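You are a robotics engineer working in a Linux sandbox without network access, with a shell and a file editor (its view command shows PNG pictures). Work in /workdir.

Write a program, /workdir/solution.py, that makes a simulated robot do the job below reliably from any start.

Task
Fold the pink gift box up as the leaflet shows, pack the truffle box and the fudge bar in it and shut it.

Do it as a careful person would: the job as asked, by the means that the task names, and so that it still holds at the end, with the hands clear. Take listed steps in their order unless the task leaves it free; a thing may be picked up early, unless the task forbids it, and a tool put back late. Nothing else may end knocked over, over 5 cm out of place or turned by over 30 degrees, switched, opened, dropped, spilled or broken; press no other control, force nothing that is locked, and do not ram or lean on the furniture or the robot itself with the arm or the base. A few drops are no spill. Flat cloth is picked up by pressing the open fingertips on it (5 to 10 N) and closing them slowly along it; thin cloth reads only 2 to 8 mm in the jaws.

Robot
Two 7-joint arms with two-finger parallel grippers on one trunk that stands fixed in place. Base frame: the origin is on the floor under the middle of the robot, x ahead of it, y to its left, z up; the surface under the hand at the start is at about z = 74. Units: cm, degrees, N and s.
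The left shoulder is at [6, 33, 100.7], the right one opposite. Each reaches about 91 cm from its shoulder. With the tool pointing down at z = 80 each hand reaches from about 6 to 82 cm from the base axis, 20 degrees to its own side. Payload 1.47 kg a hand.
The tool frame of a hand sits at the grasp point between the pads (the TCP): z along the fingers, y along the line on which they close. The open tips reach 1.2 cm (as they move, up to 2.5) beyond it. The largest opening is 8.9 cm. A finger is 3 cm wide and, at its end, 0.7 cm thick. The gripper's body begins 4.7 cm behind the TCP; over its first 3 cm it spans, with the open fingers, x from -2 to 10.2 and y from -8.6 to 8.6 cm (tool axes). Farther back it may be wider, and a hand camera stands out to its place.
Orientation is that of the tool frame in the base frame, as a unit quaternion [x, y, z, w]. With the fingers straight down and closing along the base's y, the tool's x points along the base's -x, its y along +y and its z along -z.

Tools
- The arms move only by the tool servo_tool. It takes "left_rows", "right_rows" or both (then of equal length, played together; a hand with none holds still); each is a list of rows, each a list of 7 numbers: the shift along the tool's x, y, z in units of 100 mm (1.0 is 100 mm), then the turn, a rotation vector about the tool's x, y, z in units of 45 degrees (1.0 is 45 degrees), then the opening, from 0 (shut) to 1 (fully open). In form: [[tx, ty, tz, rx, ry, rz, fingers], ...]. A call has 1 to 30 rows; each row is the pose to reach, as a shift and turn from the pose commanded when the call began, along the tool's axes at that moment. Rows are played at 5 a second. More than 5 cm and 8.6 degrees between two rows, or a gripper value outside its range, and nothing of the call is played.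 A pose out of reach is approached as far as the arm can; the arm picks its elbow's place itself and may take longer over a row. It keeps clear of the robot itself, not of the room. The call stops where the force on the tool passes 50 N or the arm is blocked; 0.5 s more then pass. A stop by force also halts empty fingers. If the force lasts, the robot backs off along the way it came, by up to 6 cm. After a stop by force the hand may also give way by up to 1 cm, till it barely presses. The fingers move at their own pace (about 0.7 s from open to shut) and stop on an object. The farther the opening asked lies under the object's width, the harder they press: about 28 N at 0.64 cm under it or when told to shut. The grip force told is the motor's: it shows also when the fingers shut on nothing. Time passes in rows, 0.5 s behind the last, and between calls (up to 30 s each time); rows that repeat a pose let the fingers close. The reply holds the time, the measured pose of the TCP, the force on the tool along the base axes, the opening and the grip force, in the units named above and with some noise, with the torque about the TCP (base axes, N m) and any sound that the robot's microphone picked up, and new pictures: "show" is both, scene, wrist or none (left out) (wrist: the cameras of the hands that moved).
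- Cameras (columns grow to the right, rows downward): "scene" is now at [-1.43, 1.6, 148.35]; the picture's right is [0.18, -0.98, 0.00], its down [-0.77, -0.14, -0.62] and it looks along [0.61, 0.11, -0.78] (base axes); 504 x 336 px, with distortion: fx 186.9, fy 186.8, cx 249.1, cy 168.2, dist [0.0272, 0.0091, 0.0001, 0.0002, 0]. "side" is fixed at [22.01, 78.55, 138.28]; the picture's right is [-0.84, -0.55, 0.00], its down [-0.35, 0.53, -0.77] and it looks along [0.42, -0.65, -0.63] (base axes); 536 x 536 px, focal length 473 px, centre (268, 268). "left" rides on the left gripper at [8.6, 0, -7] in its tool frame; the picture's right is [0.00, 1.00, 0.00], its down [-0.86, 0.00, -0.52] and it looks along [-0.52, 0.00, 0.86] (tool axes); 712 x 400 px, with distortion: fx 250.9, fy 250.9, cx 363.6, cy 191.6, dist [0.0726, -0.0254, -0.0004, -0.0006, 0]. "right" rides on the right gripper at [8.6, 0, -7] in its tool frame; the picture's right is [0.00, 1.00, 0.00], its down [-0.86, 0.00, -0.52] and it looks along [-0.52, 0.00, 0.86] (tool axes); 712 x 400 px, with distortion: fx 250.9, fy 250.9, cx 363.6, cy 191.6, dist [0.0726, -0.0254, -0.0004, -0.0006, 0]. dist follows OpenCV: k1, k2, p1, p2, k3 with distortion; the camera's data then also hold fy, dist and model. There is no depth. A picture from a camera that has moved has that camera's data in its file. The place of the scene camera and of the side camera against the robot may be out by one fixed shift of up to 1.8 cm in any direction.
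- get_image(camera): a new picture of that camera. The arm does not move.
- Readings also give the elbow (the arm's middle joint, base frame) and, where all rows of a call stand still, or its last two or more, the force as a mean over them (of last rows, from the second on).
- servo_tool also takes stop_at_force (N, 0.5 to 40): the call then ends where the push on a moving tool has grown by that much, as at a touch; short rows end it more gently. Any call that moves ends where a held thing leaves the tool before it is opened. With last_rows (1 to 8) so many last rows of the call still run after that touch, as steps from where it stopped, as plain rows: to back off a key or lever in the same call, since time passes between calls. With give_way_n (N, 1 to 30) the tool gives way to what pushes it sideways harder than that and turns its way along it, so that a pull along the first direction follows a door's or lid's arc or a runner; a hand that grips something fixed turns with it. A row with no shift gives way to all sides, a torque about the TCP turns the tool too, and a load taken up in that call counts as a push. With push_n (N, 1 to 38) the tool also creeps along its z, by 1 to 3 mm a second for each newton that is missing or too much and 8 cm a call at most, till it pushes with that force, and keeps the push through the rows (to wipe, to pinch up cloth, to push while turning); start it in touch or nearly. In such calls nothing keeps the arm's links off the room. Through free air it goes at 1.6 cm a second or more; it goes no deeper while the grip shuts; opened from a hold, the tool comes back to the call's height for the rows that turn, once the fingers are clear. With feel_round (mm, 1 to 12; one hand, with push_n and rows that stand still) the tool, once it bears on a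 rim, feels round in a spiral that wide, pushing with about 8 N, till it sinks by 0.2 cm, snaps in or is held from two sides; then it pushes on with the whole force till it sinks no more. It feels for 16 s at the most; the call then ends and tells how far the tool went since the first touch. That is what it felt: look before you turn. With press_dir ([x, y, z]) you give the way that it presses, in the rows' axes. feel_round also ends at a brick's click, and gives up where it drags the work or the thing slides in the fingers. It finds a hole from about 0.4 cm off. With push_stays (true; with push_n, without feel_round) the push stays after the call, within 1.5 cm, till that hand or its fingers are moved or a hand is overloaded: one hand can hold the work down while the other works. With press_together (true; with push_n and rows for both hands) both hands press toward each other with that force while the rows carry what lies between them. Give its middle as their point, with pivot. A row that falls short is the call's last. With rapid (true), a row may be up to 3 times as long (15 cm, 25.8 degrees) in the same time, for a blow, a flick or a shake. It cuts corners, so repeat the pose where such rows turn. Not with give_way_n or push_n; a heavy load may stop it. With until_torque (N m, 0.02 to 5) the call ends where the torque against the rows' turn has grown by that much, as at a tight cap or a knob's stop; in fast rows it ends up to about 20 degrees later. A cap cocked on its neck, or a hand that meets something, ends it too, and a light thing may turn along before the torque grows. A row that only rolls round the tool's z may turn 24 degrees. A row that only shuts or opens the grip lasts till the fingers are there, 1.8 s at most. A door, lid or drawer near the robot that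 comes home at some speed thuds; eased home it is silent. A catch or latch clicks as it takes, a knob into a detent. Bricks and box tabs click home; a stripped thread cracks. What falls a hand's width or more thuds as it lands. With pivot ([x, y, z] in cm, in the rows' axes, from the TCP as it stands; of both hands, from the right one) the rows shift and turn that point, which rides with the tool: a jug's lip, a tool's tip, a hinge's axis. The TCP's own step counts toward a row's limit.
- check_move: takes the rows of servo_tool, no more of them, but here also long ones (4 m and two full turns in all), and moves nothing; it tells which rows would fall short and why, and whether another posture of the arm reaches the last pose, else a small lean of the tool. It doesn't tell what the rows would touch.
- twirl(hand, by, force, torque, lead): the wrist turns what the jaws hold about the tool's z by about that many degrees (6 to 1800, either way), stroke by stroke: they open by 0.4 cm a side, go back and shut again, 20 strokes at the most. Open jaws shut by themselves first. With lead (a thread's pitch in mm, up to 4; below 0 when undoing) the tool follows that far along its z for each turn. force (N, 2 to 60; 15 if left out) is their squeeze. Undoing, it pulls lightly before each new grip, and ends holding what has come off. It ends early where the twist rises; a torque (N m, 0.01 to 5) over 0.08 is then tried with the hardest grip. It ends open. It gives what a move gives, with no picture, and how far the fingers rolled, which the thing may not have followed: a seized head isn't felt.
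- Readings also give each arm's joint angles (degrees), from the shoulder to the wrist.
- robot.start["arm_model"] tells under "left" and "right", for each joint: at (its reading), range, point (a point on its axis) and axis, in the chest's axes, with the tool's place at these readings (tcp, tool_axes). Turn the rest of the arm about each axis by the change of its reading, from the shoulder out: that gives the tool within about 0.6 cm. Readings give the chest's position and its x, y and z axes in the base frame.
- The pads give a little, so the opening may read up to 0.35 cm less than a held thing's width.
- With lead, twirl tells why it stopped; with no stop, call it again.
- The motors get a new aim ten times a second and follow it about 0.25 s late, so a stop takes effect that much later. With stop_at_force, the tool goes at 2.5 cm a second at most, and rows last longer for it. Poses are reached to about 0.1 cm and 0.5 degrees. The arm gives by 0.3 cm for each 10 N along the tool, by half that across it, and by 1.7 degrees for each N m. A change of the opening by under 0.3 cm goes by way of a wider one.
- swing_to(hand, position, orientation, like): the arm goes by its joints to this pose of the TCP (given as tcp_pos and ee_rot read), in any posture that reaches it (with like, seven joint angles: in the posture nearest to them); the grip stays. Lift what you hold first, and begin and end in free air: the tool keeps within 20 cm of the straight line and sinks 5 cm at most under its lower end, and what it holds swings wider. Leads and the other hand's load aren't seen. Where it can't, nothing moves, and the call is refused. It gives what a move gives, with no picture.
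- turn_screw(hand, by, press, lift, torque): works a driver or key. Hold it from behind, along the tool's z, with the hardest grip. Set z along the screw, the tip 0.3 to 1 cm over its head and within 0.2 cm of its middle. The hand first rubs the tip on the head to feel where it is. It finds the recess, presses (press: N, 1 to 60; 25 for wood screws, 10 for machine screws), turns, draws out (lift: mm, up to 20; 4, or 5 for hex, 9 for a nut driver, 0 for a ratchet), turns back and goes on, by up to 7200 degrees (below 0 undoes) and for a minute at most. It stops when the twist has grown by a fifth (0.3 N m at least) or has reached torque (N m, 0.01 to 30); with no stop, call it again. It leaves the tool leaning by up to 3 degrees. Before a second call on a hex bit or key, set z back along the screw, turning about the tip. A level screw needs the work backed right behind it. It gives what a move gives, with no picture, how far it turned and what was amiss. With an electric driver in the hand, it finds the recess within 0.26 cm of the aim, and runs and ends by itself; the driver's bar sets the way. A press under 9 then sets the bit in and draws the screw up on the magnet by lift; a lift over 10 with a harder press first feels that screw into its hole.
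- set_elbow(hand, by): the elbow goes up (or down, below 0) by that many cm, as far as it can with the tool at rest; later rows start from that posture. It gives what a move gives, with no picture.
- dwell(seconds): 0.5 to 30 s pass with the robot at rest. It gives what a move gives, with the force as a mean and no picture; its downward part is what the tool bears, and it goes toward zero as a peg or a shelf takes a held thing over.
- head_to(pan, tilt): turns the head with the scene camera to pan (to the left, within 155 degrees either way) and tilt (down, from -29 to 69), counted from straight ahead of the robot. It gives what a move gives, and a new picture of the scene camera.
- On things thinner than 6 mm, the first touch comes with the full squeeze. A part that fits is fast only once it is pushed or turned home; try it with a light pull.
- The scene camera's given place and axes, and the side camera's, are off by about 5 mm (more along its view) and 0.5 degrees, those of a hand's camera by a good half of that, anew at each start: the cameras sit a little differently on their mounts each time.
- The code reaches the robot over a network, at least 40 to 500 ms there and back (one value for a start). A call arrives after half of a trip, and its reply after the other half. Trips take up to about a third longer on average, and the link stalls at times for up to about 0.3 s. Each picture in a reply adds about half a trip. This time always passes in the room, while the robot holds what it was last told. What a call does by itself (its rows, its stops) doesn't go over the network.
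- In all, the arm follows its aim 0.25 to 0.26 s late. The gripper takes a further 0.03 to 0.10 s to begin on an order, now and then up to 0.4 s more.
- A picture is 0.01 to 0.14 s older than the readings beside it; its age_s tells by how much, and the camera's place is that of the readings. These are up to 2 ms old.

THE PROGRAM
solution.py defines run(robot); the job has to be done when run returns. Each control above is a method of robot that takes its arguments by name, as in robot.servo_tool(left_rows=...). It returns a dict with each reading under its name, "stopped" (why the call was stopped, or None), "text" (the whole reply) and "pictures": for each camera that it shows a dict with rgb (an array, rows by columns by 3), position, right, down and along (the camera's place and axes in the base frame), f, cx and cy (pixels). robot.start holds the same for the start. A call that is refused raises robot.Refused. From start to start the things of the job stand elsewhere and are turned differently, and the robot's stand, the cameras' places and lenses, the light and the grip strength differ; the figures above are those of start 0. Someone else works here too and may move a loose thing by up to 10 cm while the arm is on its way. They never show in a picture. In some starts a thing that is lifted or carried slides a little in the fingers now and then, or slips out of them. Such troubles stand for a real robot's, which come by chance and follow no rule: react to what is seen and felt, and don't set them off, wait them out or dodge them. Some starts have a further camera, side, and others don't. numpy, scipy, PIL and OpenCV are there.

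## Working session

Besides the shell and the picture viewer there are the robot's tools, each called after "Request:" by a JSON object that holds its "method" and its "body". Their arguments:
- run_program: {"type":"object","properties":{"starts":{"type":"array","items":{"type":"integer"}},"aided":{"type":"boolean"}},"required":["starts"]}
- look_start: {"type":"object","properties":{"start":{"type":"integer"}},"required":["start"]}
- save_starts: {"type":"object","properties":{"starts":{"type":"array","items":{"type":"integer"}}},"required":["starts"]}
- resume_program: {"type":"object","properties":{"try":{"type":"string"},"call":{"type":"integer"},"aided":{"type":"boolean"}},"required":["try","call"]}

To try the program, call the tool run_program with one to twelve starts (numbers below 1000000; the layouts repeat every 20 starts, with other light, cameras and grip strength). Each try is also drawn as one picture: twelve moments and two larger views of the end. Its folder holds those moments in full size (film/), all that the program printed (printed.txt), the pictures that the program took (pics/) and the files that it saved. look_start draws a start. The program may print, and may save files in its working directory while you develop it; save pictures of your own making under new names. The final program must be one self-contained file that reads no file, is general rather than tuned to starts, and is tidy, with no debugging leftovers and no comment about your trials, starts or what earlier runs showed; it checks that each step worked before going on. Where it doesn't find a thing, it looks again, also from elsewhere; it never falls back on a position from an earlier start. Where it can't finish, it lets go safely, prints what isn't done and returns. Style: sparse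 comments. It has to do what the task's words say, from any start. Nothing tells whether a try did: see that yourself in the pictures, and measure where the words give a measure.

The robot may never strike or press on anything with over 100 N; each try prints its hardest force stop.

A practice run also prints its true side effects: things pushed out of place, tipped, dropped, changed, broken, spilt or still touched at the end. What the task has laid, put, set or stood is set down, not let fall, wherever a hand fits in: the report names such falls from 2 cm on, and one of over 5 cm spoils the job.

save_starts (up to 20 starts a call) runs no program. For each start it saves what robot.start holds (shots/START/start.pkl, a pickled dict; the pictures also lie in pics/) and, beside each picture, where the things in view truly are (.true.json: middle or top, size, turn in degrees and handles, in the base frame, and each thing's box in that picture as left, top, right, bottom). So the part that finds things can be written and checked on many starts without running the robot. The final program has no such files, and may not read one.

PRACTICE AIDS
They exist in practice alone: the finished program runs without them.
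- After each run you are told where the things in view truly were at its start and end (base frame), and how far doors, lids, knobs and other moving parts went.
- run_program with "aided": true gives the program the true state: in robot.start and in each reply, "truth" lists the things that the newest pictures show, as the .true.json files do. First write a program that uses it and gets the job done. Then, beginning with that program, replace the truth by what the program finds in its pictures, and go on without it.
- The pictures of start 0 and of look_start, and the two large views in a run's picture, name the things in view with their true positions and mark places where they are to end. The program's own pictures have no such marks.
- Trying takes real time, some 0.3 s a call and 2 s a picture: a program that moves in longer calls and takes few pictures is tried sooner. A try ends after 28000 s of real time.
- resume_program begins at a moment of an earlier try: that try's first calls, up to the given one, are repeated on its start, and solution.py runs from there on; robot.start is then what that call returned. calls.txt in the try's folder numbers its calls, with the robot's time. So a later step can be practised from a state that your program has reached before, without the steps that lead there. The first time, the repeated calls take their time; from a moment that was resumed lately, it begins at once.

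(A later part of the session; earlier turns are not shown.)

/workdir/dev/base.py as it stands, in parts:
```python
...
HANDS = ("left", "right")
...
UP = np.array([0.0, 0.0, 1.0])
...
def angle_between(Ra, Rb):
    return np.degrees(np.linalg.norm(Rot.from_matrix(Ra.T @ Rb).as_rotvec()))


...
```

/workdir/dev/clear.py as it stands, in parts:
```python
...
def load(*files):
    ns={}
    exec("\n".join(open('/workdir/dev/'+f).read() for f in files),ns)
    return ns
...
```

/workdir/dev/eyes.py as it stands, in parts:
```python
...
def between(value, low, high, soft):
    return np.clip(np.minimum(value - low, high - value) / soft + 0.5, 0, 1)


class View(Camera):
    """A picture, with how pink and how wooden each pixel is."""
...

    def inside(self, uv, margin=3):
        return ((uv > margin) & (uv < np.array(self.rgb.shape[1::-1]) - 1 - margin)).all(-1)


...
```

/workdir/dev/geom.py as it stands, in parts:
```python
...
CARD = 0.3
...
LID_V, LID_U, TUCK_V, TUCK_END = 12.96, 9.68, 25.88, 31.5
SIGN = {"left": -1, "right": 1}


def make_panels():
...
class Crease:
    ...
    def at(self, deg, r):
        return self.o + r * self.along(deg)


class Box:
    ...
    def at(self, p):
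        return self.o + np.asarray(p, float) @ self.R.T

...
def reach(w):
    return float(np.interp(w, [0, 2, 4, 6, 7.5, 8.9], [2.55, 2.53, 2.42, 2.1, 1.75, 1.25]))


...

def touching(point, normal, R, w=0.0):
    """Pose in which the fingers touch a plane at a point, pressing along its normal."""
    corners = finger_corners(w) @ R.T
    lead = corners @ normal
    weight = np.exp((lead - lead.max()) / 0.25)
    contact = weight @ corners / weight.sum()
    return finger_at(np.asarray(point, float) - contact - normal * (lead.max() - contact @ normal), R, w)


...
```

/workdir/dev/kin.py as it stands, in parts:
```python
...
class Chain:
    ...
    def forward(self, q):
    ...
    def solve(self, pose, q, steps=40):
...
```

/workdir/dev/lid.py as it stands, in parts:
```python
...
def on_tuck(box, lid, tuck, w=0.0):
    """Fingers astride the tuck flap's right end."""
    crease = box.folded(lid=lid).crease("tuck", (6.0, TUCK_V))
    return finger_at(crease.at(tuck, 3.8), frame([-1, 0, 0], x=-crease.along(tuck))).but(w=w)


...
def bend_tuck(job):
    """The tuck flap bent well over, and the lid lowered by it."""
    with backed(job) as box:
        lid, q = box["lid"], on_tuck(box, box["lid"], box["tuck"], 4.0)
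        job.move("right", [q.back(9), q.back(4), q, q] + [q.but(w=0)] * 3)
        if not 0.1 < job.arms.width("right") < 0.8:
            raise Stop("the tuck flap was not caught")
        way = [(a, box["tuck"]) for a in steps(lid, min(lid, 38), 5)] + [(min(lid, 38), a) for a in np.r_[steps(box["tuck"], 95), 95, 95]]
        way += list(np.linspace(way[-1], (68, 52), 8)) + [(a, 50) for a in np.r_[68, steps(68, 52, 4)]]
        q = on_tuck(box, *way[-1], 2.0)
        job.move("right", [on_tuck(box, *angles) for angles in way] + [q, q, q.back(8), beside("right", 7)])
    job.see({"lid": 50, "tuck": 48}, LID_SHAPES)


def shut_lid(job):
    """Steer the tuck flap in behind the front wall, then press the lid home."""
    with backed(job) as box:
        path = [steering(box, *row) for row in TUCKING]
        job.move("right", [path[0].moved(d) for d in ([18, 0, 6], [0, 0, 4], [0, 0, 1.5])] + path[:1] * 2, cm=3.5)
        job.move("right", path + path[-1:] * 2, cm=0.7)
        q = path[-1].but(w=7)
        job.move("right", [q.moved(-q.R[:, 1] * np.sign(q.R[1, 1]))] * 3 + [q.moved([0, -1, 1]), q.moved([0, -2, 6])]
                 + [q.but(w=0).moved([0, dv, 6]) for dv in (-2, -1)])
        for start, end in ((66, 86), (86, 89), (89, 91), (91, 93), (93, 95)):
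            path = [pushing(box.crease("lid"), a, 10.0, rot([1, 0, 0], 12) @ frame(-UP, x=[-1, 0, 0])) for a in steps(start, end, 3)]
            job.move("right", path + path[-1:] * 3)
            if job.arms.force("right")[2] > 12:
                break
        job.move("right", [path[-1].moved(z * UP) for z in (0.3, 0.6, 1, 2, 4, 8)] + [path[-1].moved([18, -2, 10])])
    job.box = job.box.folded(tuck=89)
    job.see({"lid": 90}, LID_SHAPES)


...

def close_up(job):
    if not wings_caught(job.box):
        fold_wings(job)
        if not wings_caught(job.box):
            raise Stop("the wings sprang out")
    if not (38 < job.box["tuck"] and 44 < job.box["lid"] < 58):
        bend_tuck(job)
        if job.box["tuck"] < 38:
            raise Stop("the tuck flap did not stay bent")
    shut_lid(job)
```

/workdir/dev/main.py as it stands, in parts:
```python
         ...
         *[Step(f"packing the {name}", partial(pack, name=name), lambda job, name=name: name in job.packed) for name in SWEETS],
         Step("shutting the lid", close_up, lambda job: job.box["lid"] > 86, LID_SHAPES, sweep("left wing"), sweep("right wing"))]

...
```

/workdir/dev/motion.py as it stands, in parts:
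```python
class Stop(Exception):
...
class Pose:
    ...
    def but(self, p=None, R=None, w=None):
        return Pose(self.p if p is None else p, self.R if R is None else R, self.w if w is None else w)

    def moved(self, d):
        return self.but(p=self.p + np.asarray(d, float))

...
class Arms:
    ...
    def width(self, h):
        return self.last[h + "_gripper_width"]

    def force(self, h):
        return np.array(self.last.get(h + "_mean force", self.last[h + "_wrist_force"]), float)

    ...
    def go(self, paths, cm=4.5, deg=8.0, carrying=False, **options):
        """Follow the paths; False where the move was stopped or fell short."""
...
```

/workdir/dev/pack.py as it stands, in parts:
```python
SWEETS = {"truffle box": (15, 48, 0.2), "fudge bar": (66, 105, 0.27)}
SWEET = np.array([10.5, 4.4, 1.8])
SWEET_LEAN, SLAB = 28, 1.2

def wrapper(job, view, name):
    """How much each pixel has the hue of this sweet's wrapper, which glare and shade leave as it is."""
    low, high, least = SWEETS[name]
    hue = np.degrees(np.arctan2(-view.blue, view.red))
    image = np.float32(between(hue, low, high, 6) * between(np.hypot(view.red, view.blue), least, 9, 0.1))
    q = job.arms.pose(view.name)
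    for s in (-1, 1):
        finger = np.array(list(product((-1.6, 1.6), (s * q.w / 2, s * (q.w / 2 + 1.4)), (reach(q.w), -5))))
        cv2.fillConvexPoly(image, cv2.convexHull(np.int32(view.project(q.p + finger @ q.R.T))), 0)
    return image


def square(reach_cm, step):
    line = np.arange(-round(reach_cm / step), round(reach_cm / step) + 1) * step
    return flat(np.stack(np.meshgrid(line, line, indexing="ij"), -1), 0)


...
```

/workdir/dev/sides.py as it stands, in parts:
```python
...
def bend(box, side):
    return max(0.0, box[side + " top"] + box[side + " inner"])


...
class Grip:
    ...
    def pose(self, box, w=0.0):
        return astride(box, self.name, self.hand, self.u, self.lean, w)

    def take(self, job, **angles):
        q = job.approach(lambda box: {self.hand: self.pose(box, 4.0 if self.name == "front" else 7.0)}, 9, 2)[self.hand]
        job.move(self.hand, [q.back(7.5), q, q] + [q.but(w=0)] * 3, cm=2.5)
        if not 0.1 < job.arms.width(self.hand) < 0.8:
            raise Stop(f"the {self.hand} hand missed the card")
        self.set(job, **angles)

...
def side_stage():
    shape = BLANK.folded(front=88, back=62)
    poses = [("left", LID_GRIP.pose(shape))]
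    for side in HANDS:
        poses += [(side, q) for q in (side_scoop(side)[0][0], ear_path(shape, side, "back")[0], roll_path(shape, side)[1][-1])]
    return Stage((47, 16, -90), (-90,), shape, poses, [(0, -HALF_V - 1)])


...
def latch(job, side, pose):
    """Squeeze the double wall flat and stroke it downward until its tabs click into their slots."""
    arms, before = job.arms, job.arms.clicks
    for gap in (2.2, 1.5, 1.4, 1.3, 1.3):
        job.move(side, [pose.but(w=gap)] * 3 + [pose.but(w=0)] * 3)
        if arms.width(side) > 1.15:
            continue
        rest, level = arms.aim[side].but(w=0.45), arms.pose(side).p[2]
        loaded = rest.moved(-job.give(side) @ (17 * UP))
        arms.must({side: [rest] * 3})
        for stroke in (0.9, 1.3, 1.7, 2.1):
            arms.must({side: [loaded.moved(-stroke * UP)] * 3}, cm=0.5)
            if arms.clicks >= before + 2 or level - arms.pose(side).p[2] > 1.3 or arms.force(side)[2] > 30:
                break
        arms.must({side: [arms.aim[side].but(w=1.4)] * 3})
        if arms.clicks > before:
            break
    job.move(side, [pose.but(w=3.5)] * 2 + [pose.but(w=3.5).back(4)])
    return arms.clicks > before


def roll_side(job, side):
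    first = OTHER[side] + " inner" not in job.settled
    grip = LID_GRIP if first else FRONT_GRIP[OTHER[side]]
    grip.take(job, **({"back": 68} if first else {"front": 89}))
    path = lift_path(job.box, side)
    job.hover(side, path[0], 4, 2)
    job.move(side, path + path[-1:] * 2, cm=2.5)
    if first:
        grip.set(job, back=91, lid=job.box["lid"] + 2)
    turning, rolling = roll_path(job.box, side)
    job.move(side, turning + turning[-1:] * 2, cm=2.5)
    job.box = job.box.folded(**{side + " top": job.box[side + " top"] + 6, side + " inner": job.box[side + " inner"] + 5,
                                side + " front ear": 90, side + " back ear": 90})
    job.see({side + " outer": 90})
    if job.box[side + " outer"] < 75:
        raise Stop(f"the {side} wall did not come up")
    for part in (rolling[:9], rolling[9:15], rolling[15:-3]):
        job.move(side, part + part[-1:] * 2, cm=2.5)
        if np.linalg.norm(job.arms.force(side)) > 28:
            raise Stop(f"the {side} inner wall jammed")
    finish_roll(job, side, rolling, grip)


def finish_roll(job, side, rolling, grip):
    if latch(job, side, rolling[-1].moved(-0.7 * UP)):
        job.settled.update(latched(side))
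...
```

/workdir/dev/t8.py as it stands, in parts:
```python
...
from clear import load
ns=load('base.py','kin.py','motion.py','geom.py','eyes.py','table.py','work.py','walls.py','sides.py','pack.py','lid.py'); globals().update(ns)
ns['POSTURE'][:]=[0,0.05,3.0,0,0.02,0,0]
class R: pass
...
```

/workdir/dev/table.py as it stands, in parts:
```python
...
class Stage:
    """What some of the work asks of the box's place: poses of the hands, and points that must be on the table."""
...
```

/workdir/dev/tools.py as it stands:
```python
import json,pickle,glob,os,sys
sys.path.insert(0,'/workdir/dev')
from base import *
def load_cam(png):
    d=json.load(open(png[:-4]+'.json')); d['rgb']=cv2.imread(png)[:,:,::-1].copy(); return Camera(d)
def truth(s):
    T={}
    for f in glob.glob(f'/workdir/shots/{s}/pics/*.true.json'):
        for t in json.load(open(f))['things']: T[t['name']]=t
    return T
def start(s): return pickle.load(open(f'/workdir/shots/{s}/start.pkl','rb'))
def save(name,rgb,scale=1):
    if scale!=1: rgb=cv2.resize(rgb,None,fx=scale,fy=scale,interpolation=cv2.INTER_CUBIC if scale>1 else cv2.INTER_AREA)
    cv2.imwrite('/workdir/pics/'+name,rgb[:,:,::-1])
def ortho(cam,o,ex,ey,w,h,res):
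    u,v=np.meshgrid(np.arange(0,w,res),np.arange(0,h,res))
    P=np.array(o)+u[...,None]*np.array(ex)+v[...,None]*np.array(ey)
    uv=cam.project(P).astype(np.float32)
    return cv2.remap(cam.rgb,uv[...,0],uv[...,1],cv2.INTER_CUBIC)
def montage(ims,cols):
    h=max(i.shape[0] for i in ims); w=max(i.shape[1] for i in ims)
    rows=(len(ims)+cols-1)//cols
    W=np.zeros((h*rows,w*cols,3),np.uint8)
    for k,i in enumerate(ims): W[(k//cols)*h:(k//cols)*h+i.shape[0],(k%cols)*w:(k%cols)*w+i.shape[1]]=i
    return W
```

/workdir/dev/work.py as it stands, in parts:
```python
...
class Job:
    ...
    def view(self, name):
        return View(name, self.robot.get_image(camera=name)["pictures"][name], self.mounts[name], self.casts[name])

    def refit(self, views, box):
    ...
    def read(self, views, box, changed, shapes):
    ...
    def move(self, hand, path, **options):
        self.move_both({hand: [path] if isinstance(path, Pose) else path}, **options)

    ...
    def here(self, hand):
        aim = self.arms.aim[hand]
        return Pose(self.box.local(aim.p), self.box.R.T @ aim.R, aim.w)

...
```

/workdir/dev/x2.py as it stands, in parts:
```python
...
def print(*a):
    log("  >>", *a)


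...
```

View /workdir/pics/a.png

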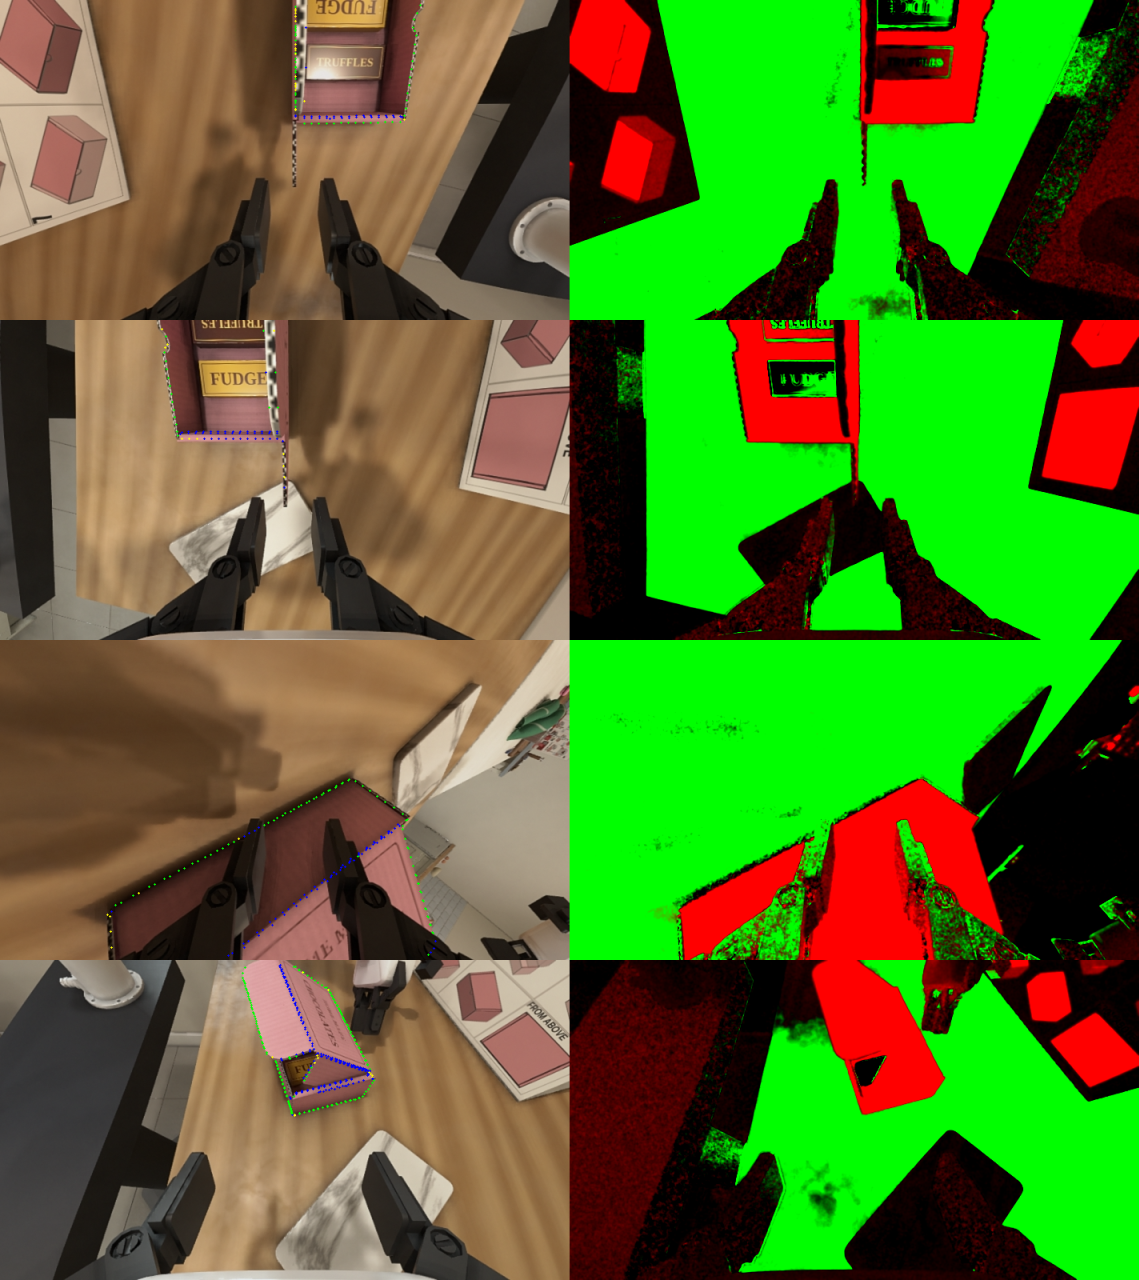

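```bash
cd /workdir/dev; python3 - <<'EOF'
s=open('eyes.py').read()
s=s.replace('''    def inside(self, uv, margin=3):''','''    def cover(self, shapes):
        """The pixels in which these convex shapes lie."""
        mask = np.zeros(self.pink.shape, np.uint8)
        for uv in map(self.project, shapes):
            if uv.min() > -1e4:
                cv2.fillConvexPoly(mask, cv2.convexHull(np.int32(uv)), 1)
        return mask > 0

    def overlook(self, shapes):
        """Take nothing for wood where these shapes may be in front."""
        mask = self.cover(shapes)
        self.wood[mask], self.evidence[mask] = 0, np.maximum(self.evidence[mask], 0)

    def inside(self, uv, margin=3):''')
open('eyes.py','w').write(s)

s=open('geom.py').read()
s=s.replace('''def touching(point''','''def hand_shapes(pose):
    """Corners of the pads, of the links behind them and of the gripper's body."""
    w, wide, shapes = pose.w / 2, np.interp(pose.w, [0, 4.5, 8.9], [5.2, 7.3, 8.7]), [list(product((-3.6, 3.6), (-5.4, 5.4), (-4.7, -16)))]
    for s in (-1, 1):
        shapes.append(list(product((-1.6, 1.6), (s * w, s * (w + 1.4)), (reach(pose.w), -2))))
        shapes.append([(x, s * y, z) for x in (-1.6, 1.6) for y, z in ((w, -1.5), (w + 1.8, -1.5), (wide, -4), (wide, -7), (0, -5))])
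    return [pose.p + np.array(shape) @ pose.R.T for shape in shapes]


def touching(point''')
s=s.replace('''SIGN = {"left": -1, "right": 1}
''','''SIGN = {"left": -1, "right": 1}
SWEET = np.array([10.5, 4.4, 1.8])
''')
open('geom.py','w').write(s)

s=open('work.py').read()
s=s.replace('''        return View(name, self.robot.get_image(camera=name)["pictures"][name], self.mounts[name], self.casts[name])
''','''        view = View(name, self.robot.get_image(camera=name)["pictures"][name], self.mounts[name], self.casts[name])
        view.overlook([shape for hand in HANDS for shape in hand_shapes(self.arms.pose(hand))]
                      + [self.box.at(list(product((u - 2.6, u + 2.6), (-6, 6), (CARD, CARD + SWEET[2])))) for u in self.packed.values()])
        return view
''')
open('work.py','w').write(s)

s=open('pack.py').read()
s=s.replace('SWEET = np.array([10.5, 4.4, 1.8])\n','')
a=s.index('    image = np.float32(between(hue'); b=s.index('def square')
s=s[:a]+'''    hands = view.cover(hand_shapes(job.arms.pose(view.name)))
    return np.float32(between(hue, low, high, 6) * between(np.hypot(view.red, view.blue), least, 9, 0.1) * ~hands)


'''+s[b:]
open('pack.py','w').write(s)

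s=open('sides.py').read()
s=s.replace('Stage((47, 16, -90)','Stage((53, 16, -90)')
s=s.replace('''    for gap in (2.2, 1.5, 1.4, 1.3, 1.3):
        job.move(side, [pose.but(w=gap)] * 3 + [pose.but(w=0)] * 3)
        if arms.width(side) > 1.15:
            continue
''','''    for k in range(10):
        gap, q = max(arms.width(side) - 0.3, 1.0) if k else 2.2, pose.moved(-0.2 * min(k, 2) * UP)
        job.move(side, [q.but(w=gap)] * 3 + [q.but(w=0)] * 3)
        if arms.width(side) > 1.15:
            continue
''')
s=s.replace('''            if arms.clicks >= before + 2 or level - arms.pose(side).p[2] > 1.3 or arms.force(side)[2] > 30:''','''            if arms.clicks >= before + 2 or level - arms.pose(side).p[2] > 1.1 or arms.force(side)[2] > 30:''')
s=s.replace('''    grip.take(job, **({"back": 68} if first else {"front": 89}))
''','''    if bend(job.box, side) > 45:
        raise Stop(f"the {side} wall has sprung out and curled")
    grip.take(job, **({"back": 68} if first else {"front": 84}))
''')
s=s.replace('''        job.move(side, part + part[-1:] * 2, cm=2.5)
        if np.linalg.norm''','''        if not job.arms.go({side: [job.box.pose(q) for q in part + part[-1:] * 2]}, cm=2.5):
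            nearest = np.argmin([np.linalg.norm(q.p - job.here(side).p) for q in part])
            job.move(side, part[nearest:] + part[-1:] * 2, cm=1.5, deg=4)
        if np.linalg.norm''')
s=s.replace('''    finish_roll(job, side, rolling, grip)


def finish_roll(job, side, rolling, grip):
''','')
open('sides.py','w').write(s)

s=open('lid.py').read()
s=s.replace('''        for start, end in ((66, 86), (86, 89), (89, 91), (91, 93), (93, 95)):''','''        for start, end in ((66, 92), (92, 95), (95, 97), (97, 99)):''').replace('''force("right")[2] > 12:''','''force("right")[2] > 7:''')
s=s.replace('''def close_up(job):''','''def is_shut(box):
    """From outside, a lid that lies between the walls cannot be told more closely."""
    return box["lid"] > 80 and box["tuck"] > 75


def close_up(job):''')
s=s.replace('''        lid, q = box["lid"], on_tuck(box, box["lid"], box["tuck"], 4.0)
''','''        lid, q = box["lid"], on_tuck(box, box["lid"], box["tuck"], 4.0)
        if lid + box["tuck"] > 140:
            raise Stop("the tuck flap is too low to be taken")
''')
open('lid.py','w').write(s)
s=open('main.py').read()
s=s.replace('lambda job: job.box["lid"] > 86','lambda job: is_shut(job.box)')
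open('main.py','w').write(s)
EOF
python3 t5.py pack.py lid.py | cut -c1-170; python3 t8.py 2 p
```

```text
 0 edge 33 (54,31,-119) | (54,17,0) 0.2 | (56,14,0) 0.2 | (48,18,-90) 0.3 | (51,13,-75) 0.1 drag (51,24,-33) r-4,0,n12,b0,r6.1 r-4,0,n12,b9,r3.9 r4,0,n12,b0,r5.5 1.3s
 1 edge 27 (48,18,-156) | (51,11,0) 0.0 | (51,11,0) 0.2 | (51,16,-90) 0.1 | (51,13,-75) 0.1 drag (46,14,-68) r4,0,n12,b0,r3.1 r4,0,n12,b0,r4.4 r4,0,n12,b0,r13.6 1.2s
 2 edge 38 (57,12,-64) | (57,6,-10) 0.4 | (61,0,-10) 2.5 | (52,18,-90) 0.1 | (51,13,-75) 0.1 drag (58,6,5) r4,0,n9,b3,r2.9 r4,0,n12,b0,r2.0 r4,0,n12,b0,r13.7 1.3s
 3 edge 33 (55,8,-75) | (56,14,0) 0.0 | (56,14,0) 0.2 | (52,16,-90) 0.1 | (51,13,-75) 0.1 drag (53,14,15) r-4,0,n12,b0,r11.1 r-4,0,n12,b0,r8.9 r4,0,n12,b0,r20.7 1.4s
 4 edge 33 (52,18,-63) | (56,14,0) 0.0 | (56,14,0) 0.2 | (51,16,-90) 0.1 | (51,13,-75) 0.1 drag (53,14,15) r-4,0,n12,b0,r7.1 r-4,0,n12,b4,r3.1 r4,0,n12,b0,r12.9 1.3s
 5 edge 38 (58,23,-91) | (58,13,0) 0.2 | (61,12,0) 0.5 | (48,25,-90) 0.5 | (51,13,-75) 0.1 drag (58,13,2) r-4,0,n12,b0,r6.1 l4,20,n12,b0,r4.1 r4,0,n12,b0,r5.8 1.4s
 6 edge 38 (63,29,25) | (54,17,0) 0.4 | (61,17,0) 2.1 | (52,16,-90) 0.1 | (51,13,-75) 0.1 drag (55,17,9) r-4,0,n12,b0,r3.1 l4,0,n12,b12,r2.7 r4,0,n12,b0,r9.3 1.3s
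 7 edge 28 (48,18,-86) | (51,14,0) 0.0 | (51,14,0) 0.0 | (49,20,-90) 0.3 | (51,13,-75) 0.1 drag (52,14,15) r4,0,n12,b0,r8.1 r4,0,n12,b4,r2.6 r4,0,n12,b0,r7.4 1.4s
 8 edge 24 (44,17,-127) | (48,8,0) 0.1 | (50,6,0) 0.5 | (51,20,-90) 0.2 | (51,13,-75) 0.1 drag (39,18,-70) r4,0,n12,b0,r2.5 r4,0,n12,b6,r2.5 r4,0,n12,b0,r11.7 1.4s
 9 edge 33 (57,33,-53) | (49,22,0) 0.5 | (56,15,0) 0.3 | (43,33,-90) 1.0 | (53,18,-80) 1.2 drag (50,22,15) r-4,0,n12,b0,r4.3 l4,0,n12,b4,r3.1 r4,20,n12,b0,r3.1 1.4s
10 edge 39 (54,20,-84) | (60,9,0) 0.1 | (62,10,0) 1.0 | (52,18,-90) 0.1 | (52,12,-75) 0.2 drag (60,9,2) r-4,0,n12,b0,r2.4 r-4,0,n12,b0,r2.4 r4,0,n12,b0,r12.9 1.3s
11 edge 29 (48,10,-4) | (52,14,0) 0.0 | (52,14,0) 0.1 | (50,19,-90) 0.2 | (51,13,-75) 0.1 drag (52,14,2) r4,0,n12,b0,r10.1 r4,0,n12,b0,r4.8 r4,0,n12,b0,r13.4 1.3s
12 edge 19 (43,18,8) | (50,7,0) 0.0 | (50,7,0) 0.4 | (52,16,-90) 0.1 | (51,13,-75) 0.1 drag (50,7,-5) r4,0,n12,b0,r2.5 r4,0,n12,b5,r2.5 r4,0,n12,b0,r15.0 1.3s
13 edge 20 (45,22,-9) | (50,16,0) 0.1 | (50,14,0) 0.1 | (44,26,-90) 0.7 | (51,13,-75) 0.1 drag (50,16,5) r4,0,n12,b0,r3.1 r4,0,n12,b4,r3.1 r4,0,n12,b0,r4.6 1.2s
14 edge 27 (46,27,-115) | (51,14,0) 0.0 | (51,14,0) 0.0 | (48,25,-90) 0.5 | (51,13,-75) 0.1 drag (44,15,-33) r4,0,n12,b0,r9.1 r4,0,n12,b0,r4.6 r4,0,n12,b0,r6.7 1.2s
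15 edge 34 (48,7,-73) | (57,14,0) 0.0 | (57,14,0) 0.3 | (52,16,-90) 0.1 | (51,13,-75) 0.1 drag (54,14,15) r-4,0,n12,b0,r3.8 r-4,0,n12,b0,r3.8 r4,0,n12,b0,r24.3 1.3s
16 edge 23 (39,12,-55) | (50,14,0) 0.0 | (50,14,0) 0.1 | (52,16,-90) 0.1 | (51,13,-75) 0.1 drag (50,14,2) r4,0,n12,b0,r3.0 r4,0,n12,b5,r3.0 r4,0,n12,b0,r16.3 1.3s
17 edge 23 (51,15,9) | (50,14,0) 0.0 | (50,14,0) 0.1 | (49,24,-90) 0.5 | (51,13,-75) 0.1 drag (49,14,-5) r4,0,n12,b0,r3.1 r4,0,n12,b4,r2.6 r4,0,n12,b0,r6.6 1.3s
18 edge 34 (55,12,-107) | (57,14,0) 0.0 | (57,14,0) 0.3 | (52,16,-90) 0.1 | (51,13,-75) 0.1 drag (57,14,2) r-4,0,n12,b0,r6.5 r-4,0,n12,b0,r6.5 r4,0,n12,b0,r16.7 1.3s
19 edge 33 (52,15,-114) | (56,14,0) 0.0 | (56,14,0) 0.2 | (52,16,-90) 0.1 | (51,13,-75) 0.1 drag (53,15,-33) r-4,0,n12,b0,r7.8 r-4,0,n12,b0,r7.2 r4,0,n12,b0,r17.7 1.4s
2 0 [48, 18, -90] roll-l:j6=0 be-r:j6=3 roll-r:j6=-43
2 1 [51, 16, -90] roll-l:j6=2 be-r:j6=4 roll-r:j6=-41
2 5 [48, 25, -90] roll-l:j6=-2 be-r:j6=-2 roll-r:j6=-56
2 8 [51, 20, -90] roll-l:j6=0 be-r:j6=2 roll-r:j6=-47
2 9 [43, 33, -90] roll-l:j6=2 be-r:j6=-8 scoop-r:j6=15 roll-r:j6=-5 grip-r:j6=14 put-r:miss2.9,j4=4
2 13 [44, 26, -90] roll-l:j6=-2 be-r:j6=-3 scoop-r:j6=16 roll-r:j6=-56 grip-r:j6=15
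```

```bash
cd /workdir/dev; cat > mimic.py <<'EOF'
from tools import *
from clear import load
ns=load('base.py','kin.py','motion.py'); globals().update(ns)
def moves(run):
    f=open(sorted(glob.glob('/workdir/runs/%s*'%run))[-1]+'/moves.pkl','rb'); out=[]
    while True:
        try: out.append(pickle.load(f))
        except EOFError: return out
def follow(ch,q,poses,W=np.ones(7),damp=0.3,pull=0.0,sub=3):
    """min-norm tracking; returns joints per pose and the miss"""
    Q=[];M=[]; scale=np.array([1,1,1,20,20,20.])
    for pose in poses:
        for k in range(sub+3):
            p,R,J,_=ch.forward(q); err=np.r_[pose.p-p,Rot.from_matrix(pose.R@R.T).as_rotvec()]*scale/max(1,sub-k)
            w=W.copy()
            for _ in range(3):
                Jw=J*scale[:,None]*w; d=w*(Jw.T@np.linalg.solve(Jw@Jw.T+damp*np.eye(6),err))
                over=((q+d>ch.hi)|(q+d<ch.lo))&(w>0)
                if not over.any(): break
                w=w*~over
            q=np.clip(q+np.clip(d,-.5,.5),ch.lo,ch.hi)
        p,R,_,_=ch.forward(q); Q.append(q); M.append(np.linalg.norm(pose.p-p)+angle_between(R,pose.R)/3)
    return np.array(Q),np.array(M)
if __name__=='__main__':
    st=start(7); CH={h:Chain(st,h) for h in HANDS}; M=moves(sys.argv[1]); cases=[]
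    for a,b in zip(M,M[1:]):
        for h in HANDS:
            rows=b[2].get(h+'_rows')
            if not rows or b[3]['stopped']: continue
            q0,q1=np.radians(a[3][h+'_joint angles']),np.radians(b[3][h+'_joint angles'])
            if np.abs(q1-q0).max()<0.3: continue
            p,R,_,_=CH[h].forward(q0)
            cases.append((b[0],h,q0,q1,[Pose(p+R@np.array(r[:3])*10,R@Rot.from_rotvec(np.radians(45)*np.array(r[3:6])).as_matrix(),0) for r in rows]))
    for W in ([1]*7,[.5,.5,.5,1,1,1,1],[.3,.3,.3,.5,1,1,1],[1,1,.3,1,1,1,1]):
        E=[]
        for n,h,q0,q1,P in cases:
            Q,m=follow(CH[h],q0,P,np.array(W,float)); E.append(np.degrees(np.abs(Q[-1]-q1).max()))
        print(W,'median %.1f'%np.median(E),' '.join('%d:%.0f'%(c[0],e) for c,e in zip(cases,E) if e>12))
EOF
python3 mimic.py 048
```

```text
[1, 1, 1, 1, 1, 1, 1] median 0.7 232:99
[0.5, 0.5, 0.5, 1, 1, 1, 1] median 2.7 223:55 232:118 272:17 300:73 300:70 301:32 302:22 316:13 318:15
[0.3, 0.3, 0.3, 0.5, 1, 1, 1] median 3.0 223:62 232:191 272:27 300:73 300:72 301:51 302:29 316:16 318:19
[1, 1, 0.3, 1, 1, 1, 1] median 8.7 223:53 232:111 237:14 240:15 251:13 263:14 280:100 300:74 300:70 301:61 302:25 318:13 333:12 346:19
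```

```bash
cd /workdir/dev; cat tools.py | head -30; python3 - <<'EOF'
import json,glob
f=sorted(glob.glob('/workdir/shots/9/pics/*scene*.true.json'))[0]
d=json.load(open(f)); T=d if isinstance(d,list) else d['things']
for t in T:
    if not t['name'].startswith('pink gift box '): print({k:v for k,v in t.items() if k!='box'})
EOF
```

```text
import json,pickle,glob,os,sys
sys.path.insert(0,'/workdir/dev')
from base import *
def load_cam(png):
    d=json.load(open(png[:-4]+'.json')); d['rgb']=cv2.imread(png)[:,:,::-1].copy(); return Camera(d)
def truth(s):
    T={}
    for f in glob.glob(f'/workdir/shots/{s}/pics/*.true.json'):
        for t in json.load(open(f))['things']: T[t['name']]=t
    return T
def start(s): return pickle.load(open(f'/workdir/shots/{s}/start.pkl','rb'))
def save(name,rgb,scale=1):
    if scale!=1: rgb=cv2.resize(rgb,None,fx=scale,fy=scale,interpolation=cv2.INTER_CUBIC if scale>1 else cv2.INTER_AREA)
    cv2.imwrite('/workdir/pics/'+name,rgb[:,:,::-1])
def ortho(cam,o,ex,ey,w,h,res):
    u,v=np.meshgrid(np.arange(0,w,res),np.arange(0,h,res))
    P=np.array(o)+u[...,None]*np.array(ex)+v[...,None]*np.array(ey)
    uv=cam.project(P).astype(np.float32)
    return cv2.remap(cam.rgb,uv[...,0],uv[...,1],cv2.INTER_CUBIC)
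def montage(ims,cols):
    h=max(i.shape[0] for i in ims); w=max(i.shape[1] for i in ims)
    rows=(len(ims)+cols-1)//cols
    W=np.zeros((h*rows,w*cols,3),np.uint8)
    for k,i in enumerate(ims): W[(k//cols)*h:(k//cols)*h+i.shape[0],(k%cols)*w:(k%cols)*w+i.shape[1]]=i
    return W
{'name': 'pink gift box', 'centre': [56.9, 33.1, 74.1], 'size': [21.6, 13.3, 0.3], 'yaw': -53.0, 'tilt': 0, 'foot_top_z': [74.0, 74.3]}
{'name': 'truffle box', 'centre': [55.3, -14.2, 76.1], 'size': [10.5, 4.4, 1.8], 'yaw': 3.0, 'tilt': 0, 'foot_top_z': [75.2, 77.0]}
{'name': 'fudge bar', 'centre': [54.1, -3.3, 76.1], 'size': [10.5, 4.4, 1.8], 'yaw': 10.0, 'tilt': 0, 'foot_top_z': [75.2, 77.0]}
{'name': 'marble slab', 'centre': [54.7, -8.8, 74.6], 'size': [13.0, 25.0, 1.2], 'yaw': 6.0, 'tilt': 0, 'foot_top_z': [74.0, 75.2]}
```

```bash
cd /workdir/dev; ls -la; wc -l base.py kin.py motion.py geom.py eyes.py table.py work.py walls.py sides.py pack.py lid.py main.py; cat mk build.sh
```

```text
total 208
drwxr-xr-x 3 agent agent  4096 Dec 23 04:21 .
drwxr-xr-x 8 agent agent  4096 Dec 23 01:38 ..
-rw-r--r-- 1 agent agent  6598 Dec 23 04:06 aid.py
-rw-r--r-- 1 agent agent  2164 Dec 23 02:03 base.py
-rwxr-xr-x 1 agent agent   127 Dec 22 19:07 build.sh
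-rw-r--r-- 1 agent agent  3810 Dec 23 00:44 clear.py
-rw-r--r-- 1 agent agent 10841 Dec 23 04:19 eyes.py
-rw-r--r-- 1 agent agent  5843 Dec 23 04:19 geom.py
-rw-r--r-- 1 agent agent  2834 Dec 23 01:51 kin.py
-rwxr-xr-x 1 agent agent   164 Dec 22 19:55 lg
-rw-r--r-- 1 agent agent  6943 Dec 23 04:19 lid.py
-rw-r--r-- 1 agent agent  2460 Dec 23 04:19 main.py
-rw-r--r-- 1 agent agent  2012 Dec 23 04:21 mimic.py
-rwxr-xr-x 1 agent agent   217 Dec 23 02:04 mk
-rw-r--r-- 1 agent agent  5141 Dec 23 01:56 motion.py
drwxr-xr-x 2 agent agent  4096 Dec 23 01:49 old
-rw-r--r-- 1 agent agent  8066 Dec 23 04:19 pack.py
-rw-r--r-- 1 agent agent   890 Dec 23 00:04 pic.py
-rw-r--r-- 1 agent agent 12880 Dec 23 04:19 sides.py
-rw-r--r-- 1 agent agent   996 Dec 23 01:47 t3.py
-rw-r--r-- 1 agent agent  1053 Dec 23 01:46 t4.py
-rw-r--r-- 1 agent agent  1655 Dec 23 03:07 t5.py
-rw-r--r-- 1 agent agent  1173 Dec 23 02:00 t6.py
-rw-r--r-- 1 agent agent  1330 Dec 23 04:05 t7.py
-rw-r--r-- 1 agent agent  3246 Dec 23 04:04 t8.py
-rw-r--r-- 1 agent agent   784 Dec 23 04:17 t9.py
-rw-r--r-- 1 agent agent  4526 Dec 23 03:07 table.py
-rw-r--r-- 1 agent agent  1194 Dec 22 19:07 tools.py
-rw-r--r-- 1 agent agent   876 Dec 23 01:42 vt.py
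-rw-r--r-- 1 agent agent  9212 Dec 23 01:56 walls.py
-rw-r--r-- 1 agent agent  7033 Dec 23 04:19 work.py
-rw-r--r-- 1 agent agent  1485 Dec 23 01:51 x1.py
-rw-r--r-- 1 agent agent  3383 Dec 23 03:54 x2.py
-rw-r--r-- 1 agent agent  1158 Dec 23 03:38 x3.py
-rw-r--r-- 1 agent agent   674 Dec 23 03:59 x4.py
   63 base.py
   57 kin.py
  118 motion.py
  147 geom.py
  227 eyes.py
   89 table.py
  142 work.py
  191 walls.py
  269 sides.py
  166 pack.py
  144 lid.py
   59 main.py
 1672 total
#!/bin/bash
cd /workdir/dev; printf "\n\nUNTIL = ${1:-99}\n" > /tmp/until.py
./build.sh base.py kin.py motion.py geom.py eyes.py table.py work.py walls.py sides.py pack.py lid.py main.py aid.py x2.py /tmp/until.py $2
#!/bin/bash
cd /workdir/dev; cat "$@" > ../solution.py; python3 -c "import ast;ast.parse(open('/workdir/solution.py').read())"
```

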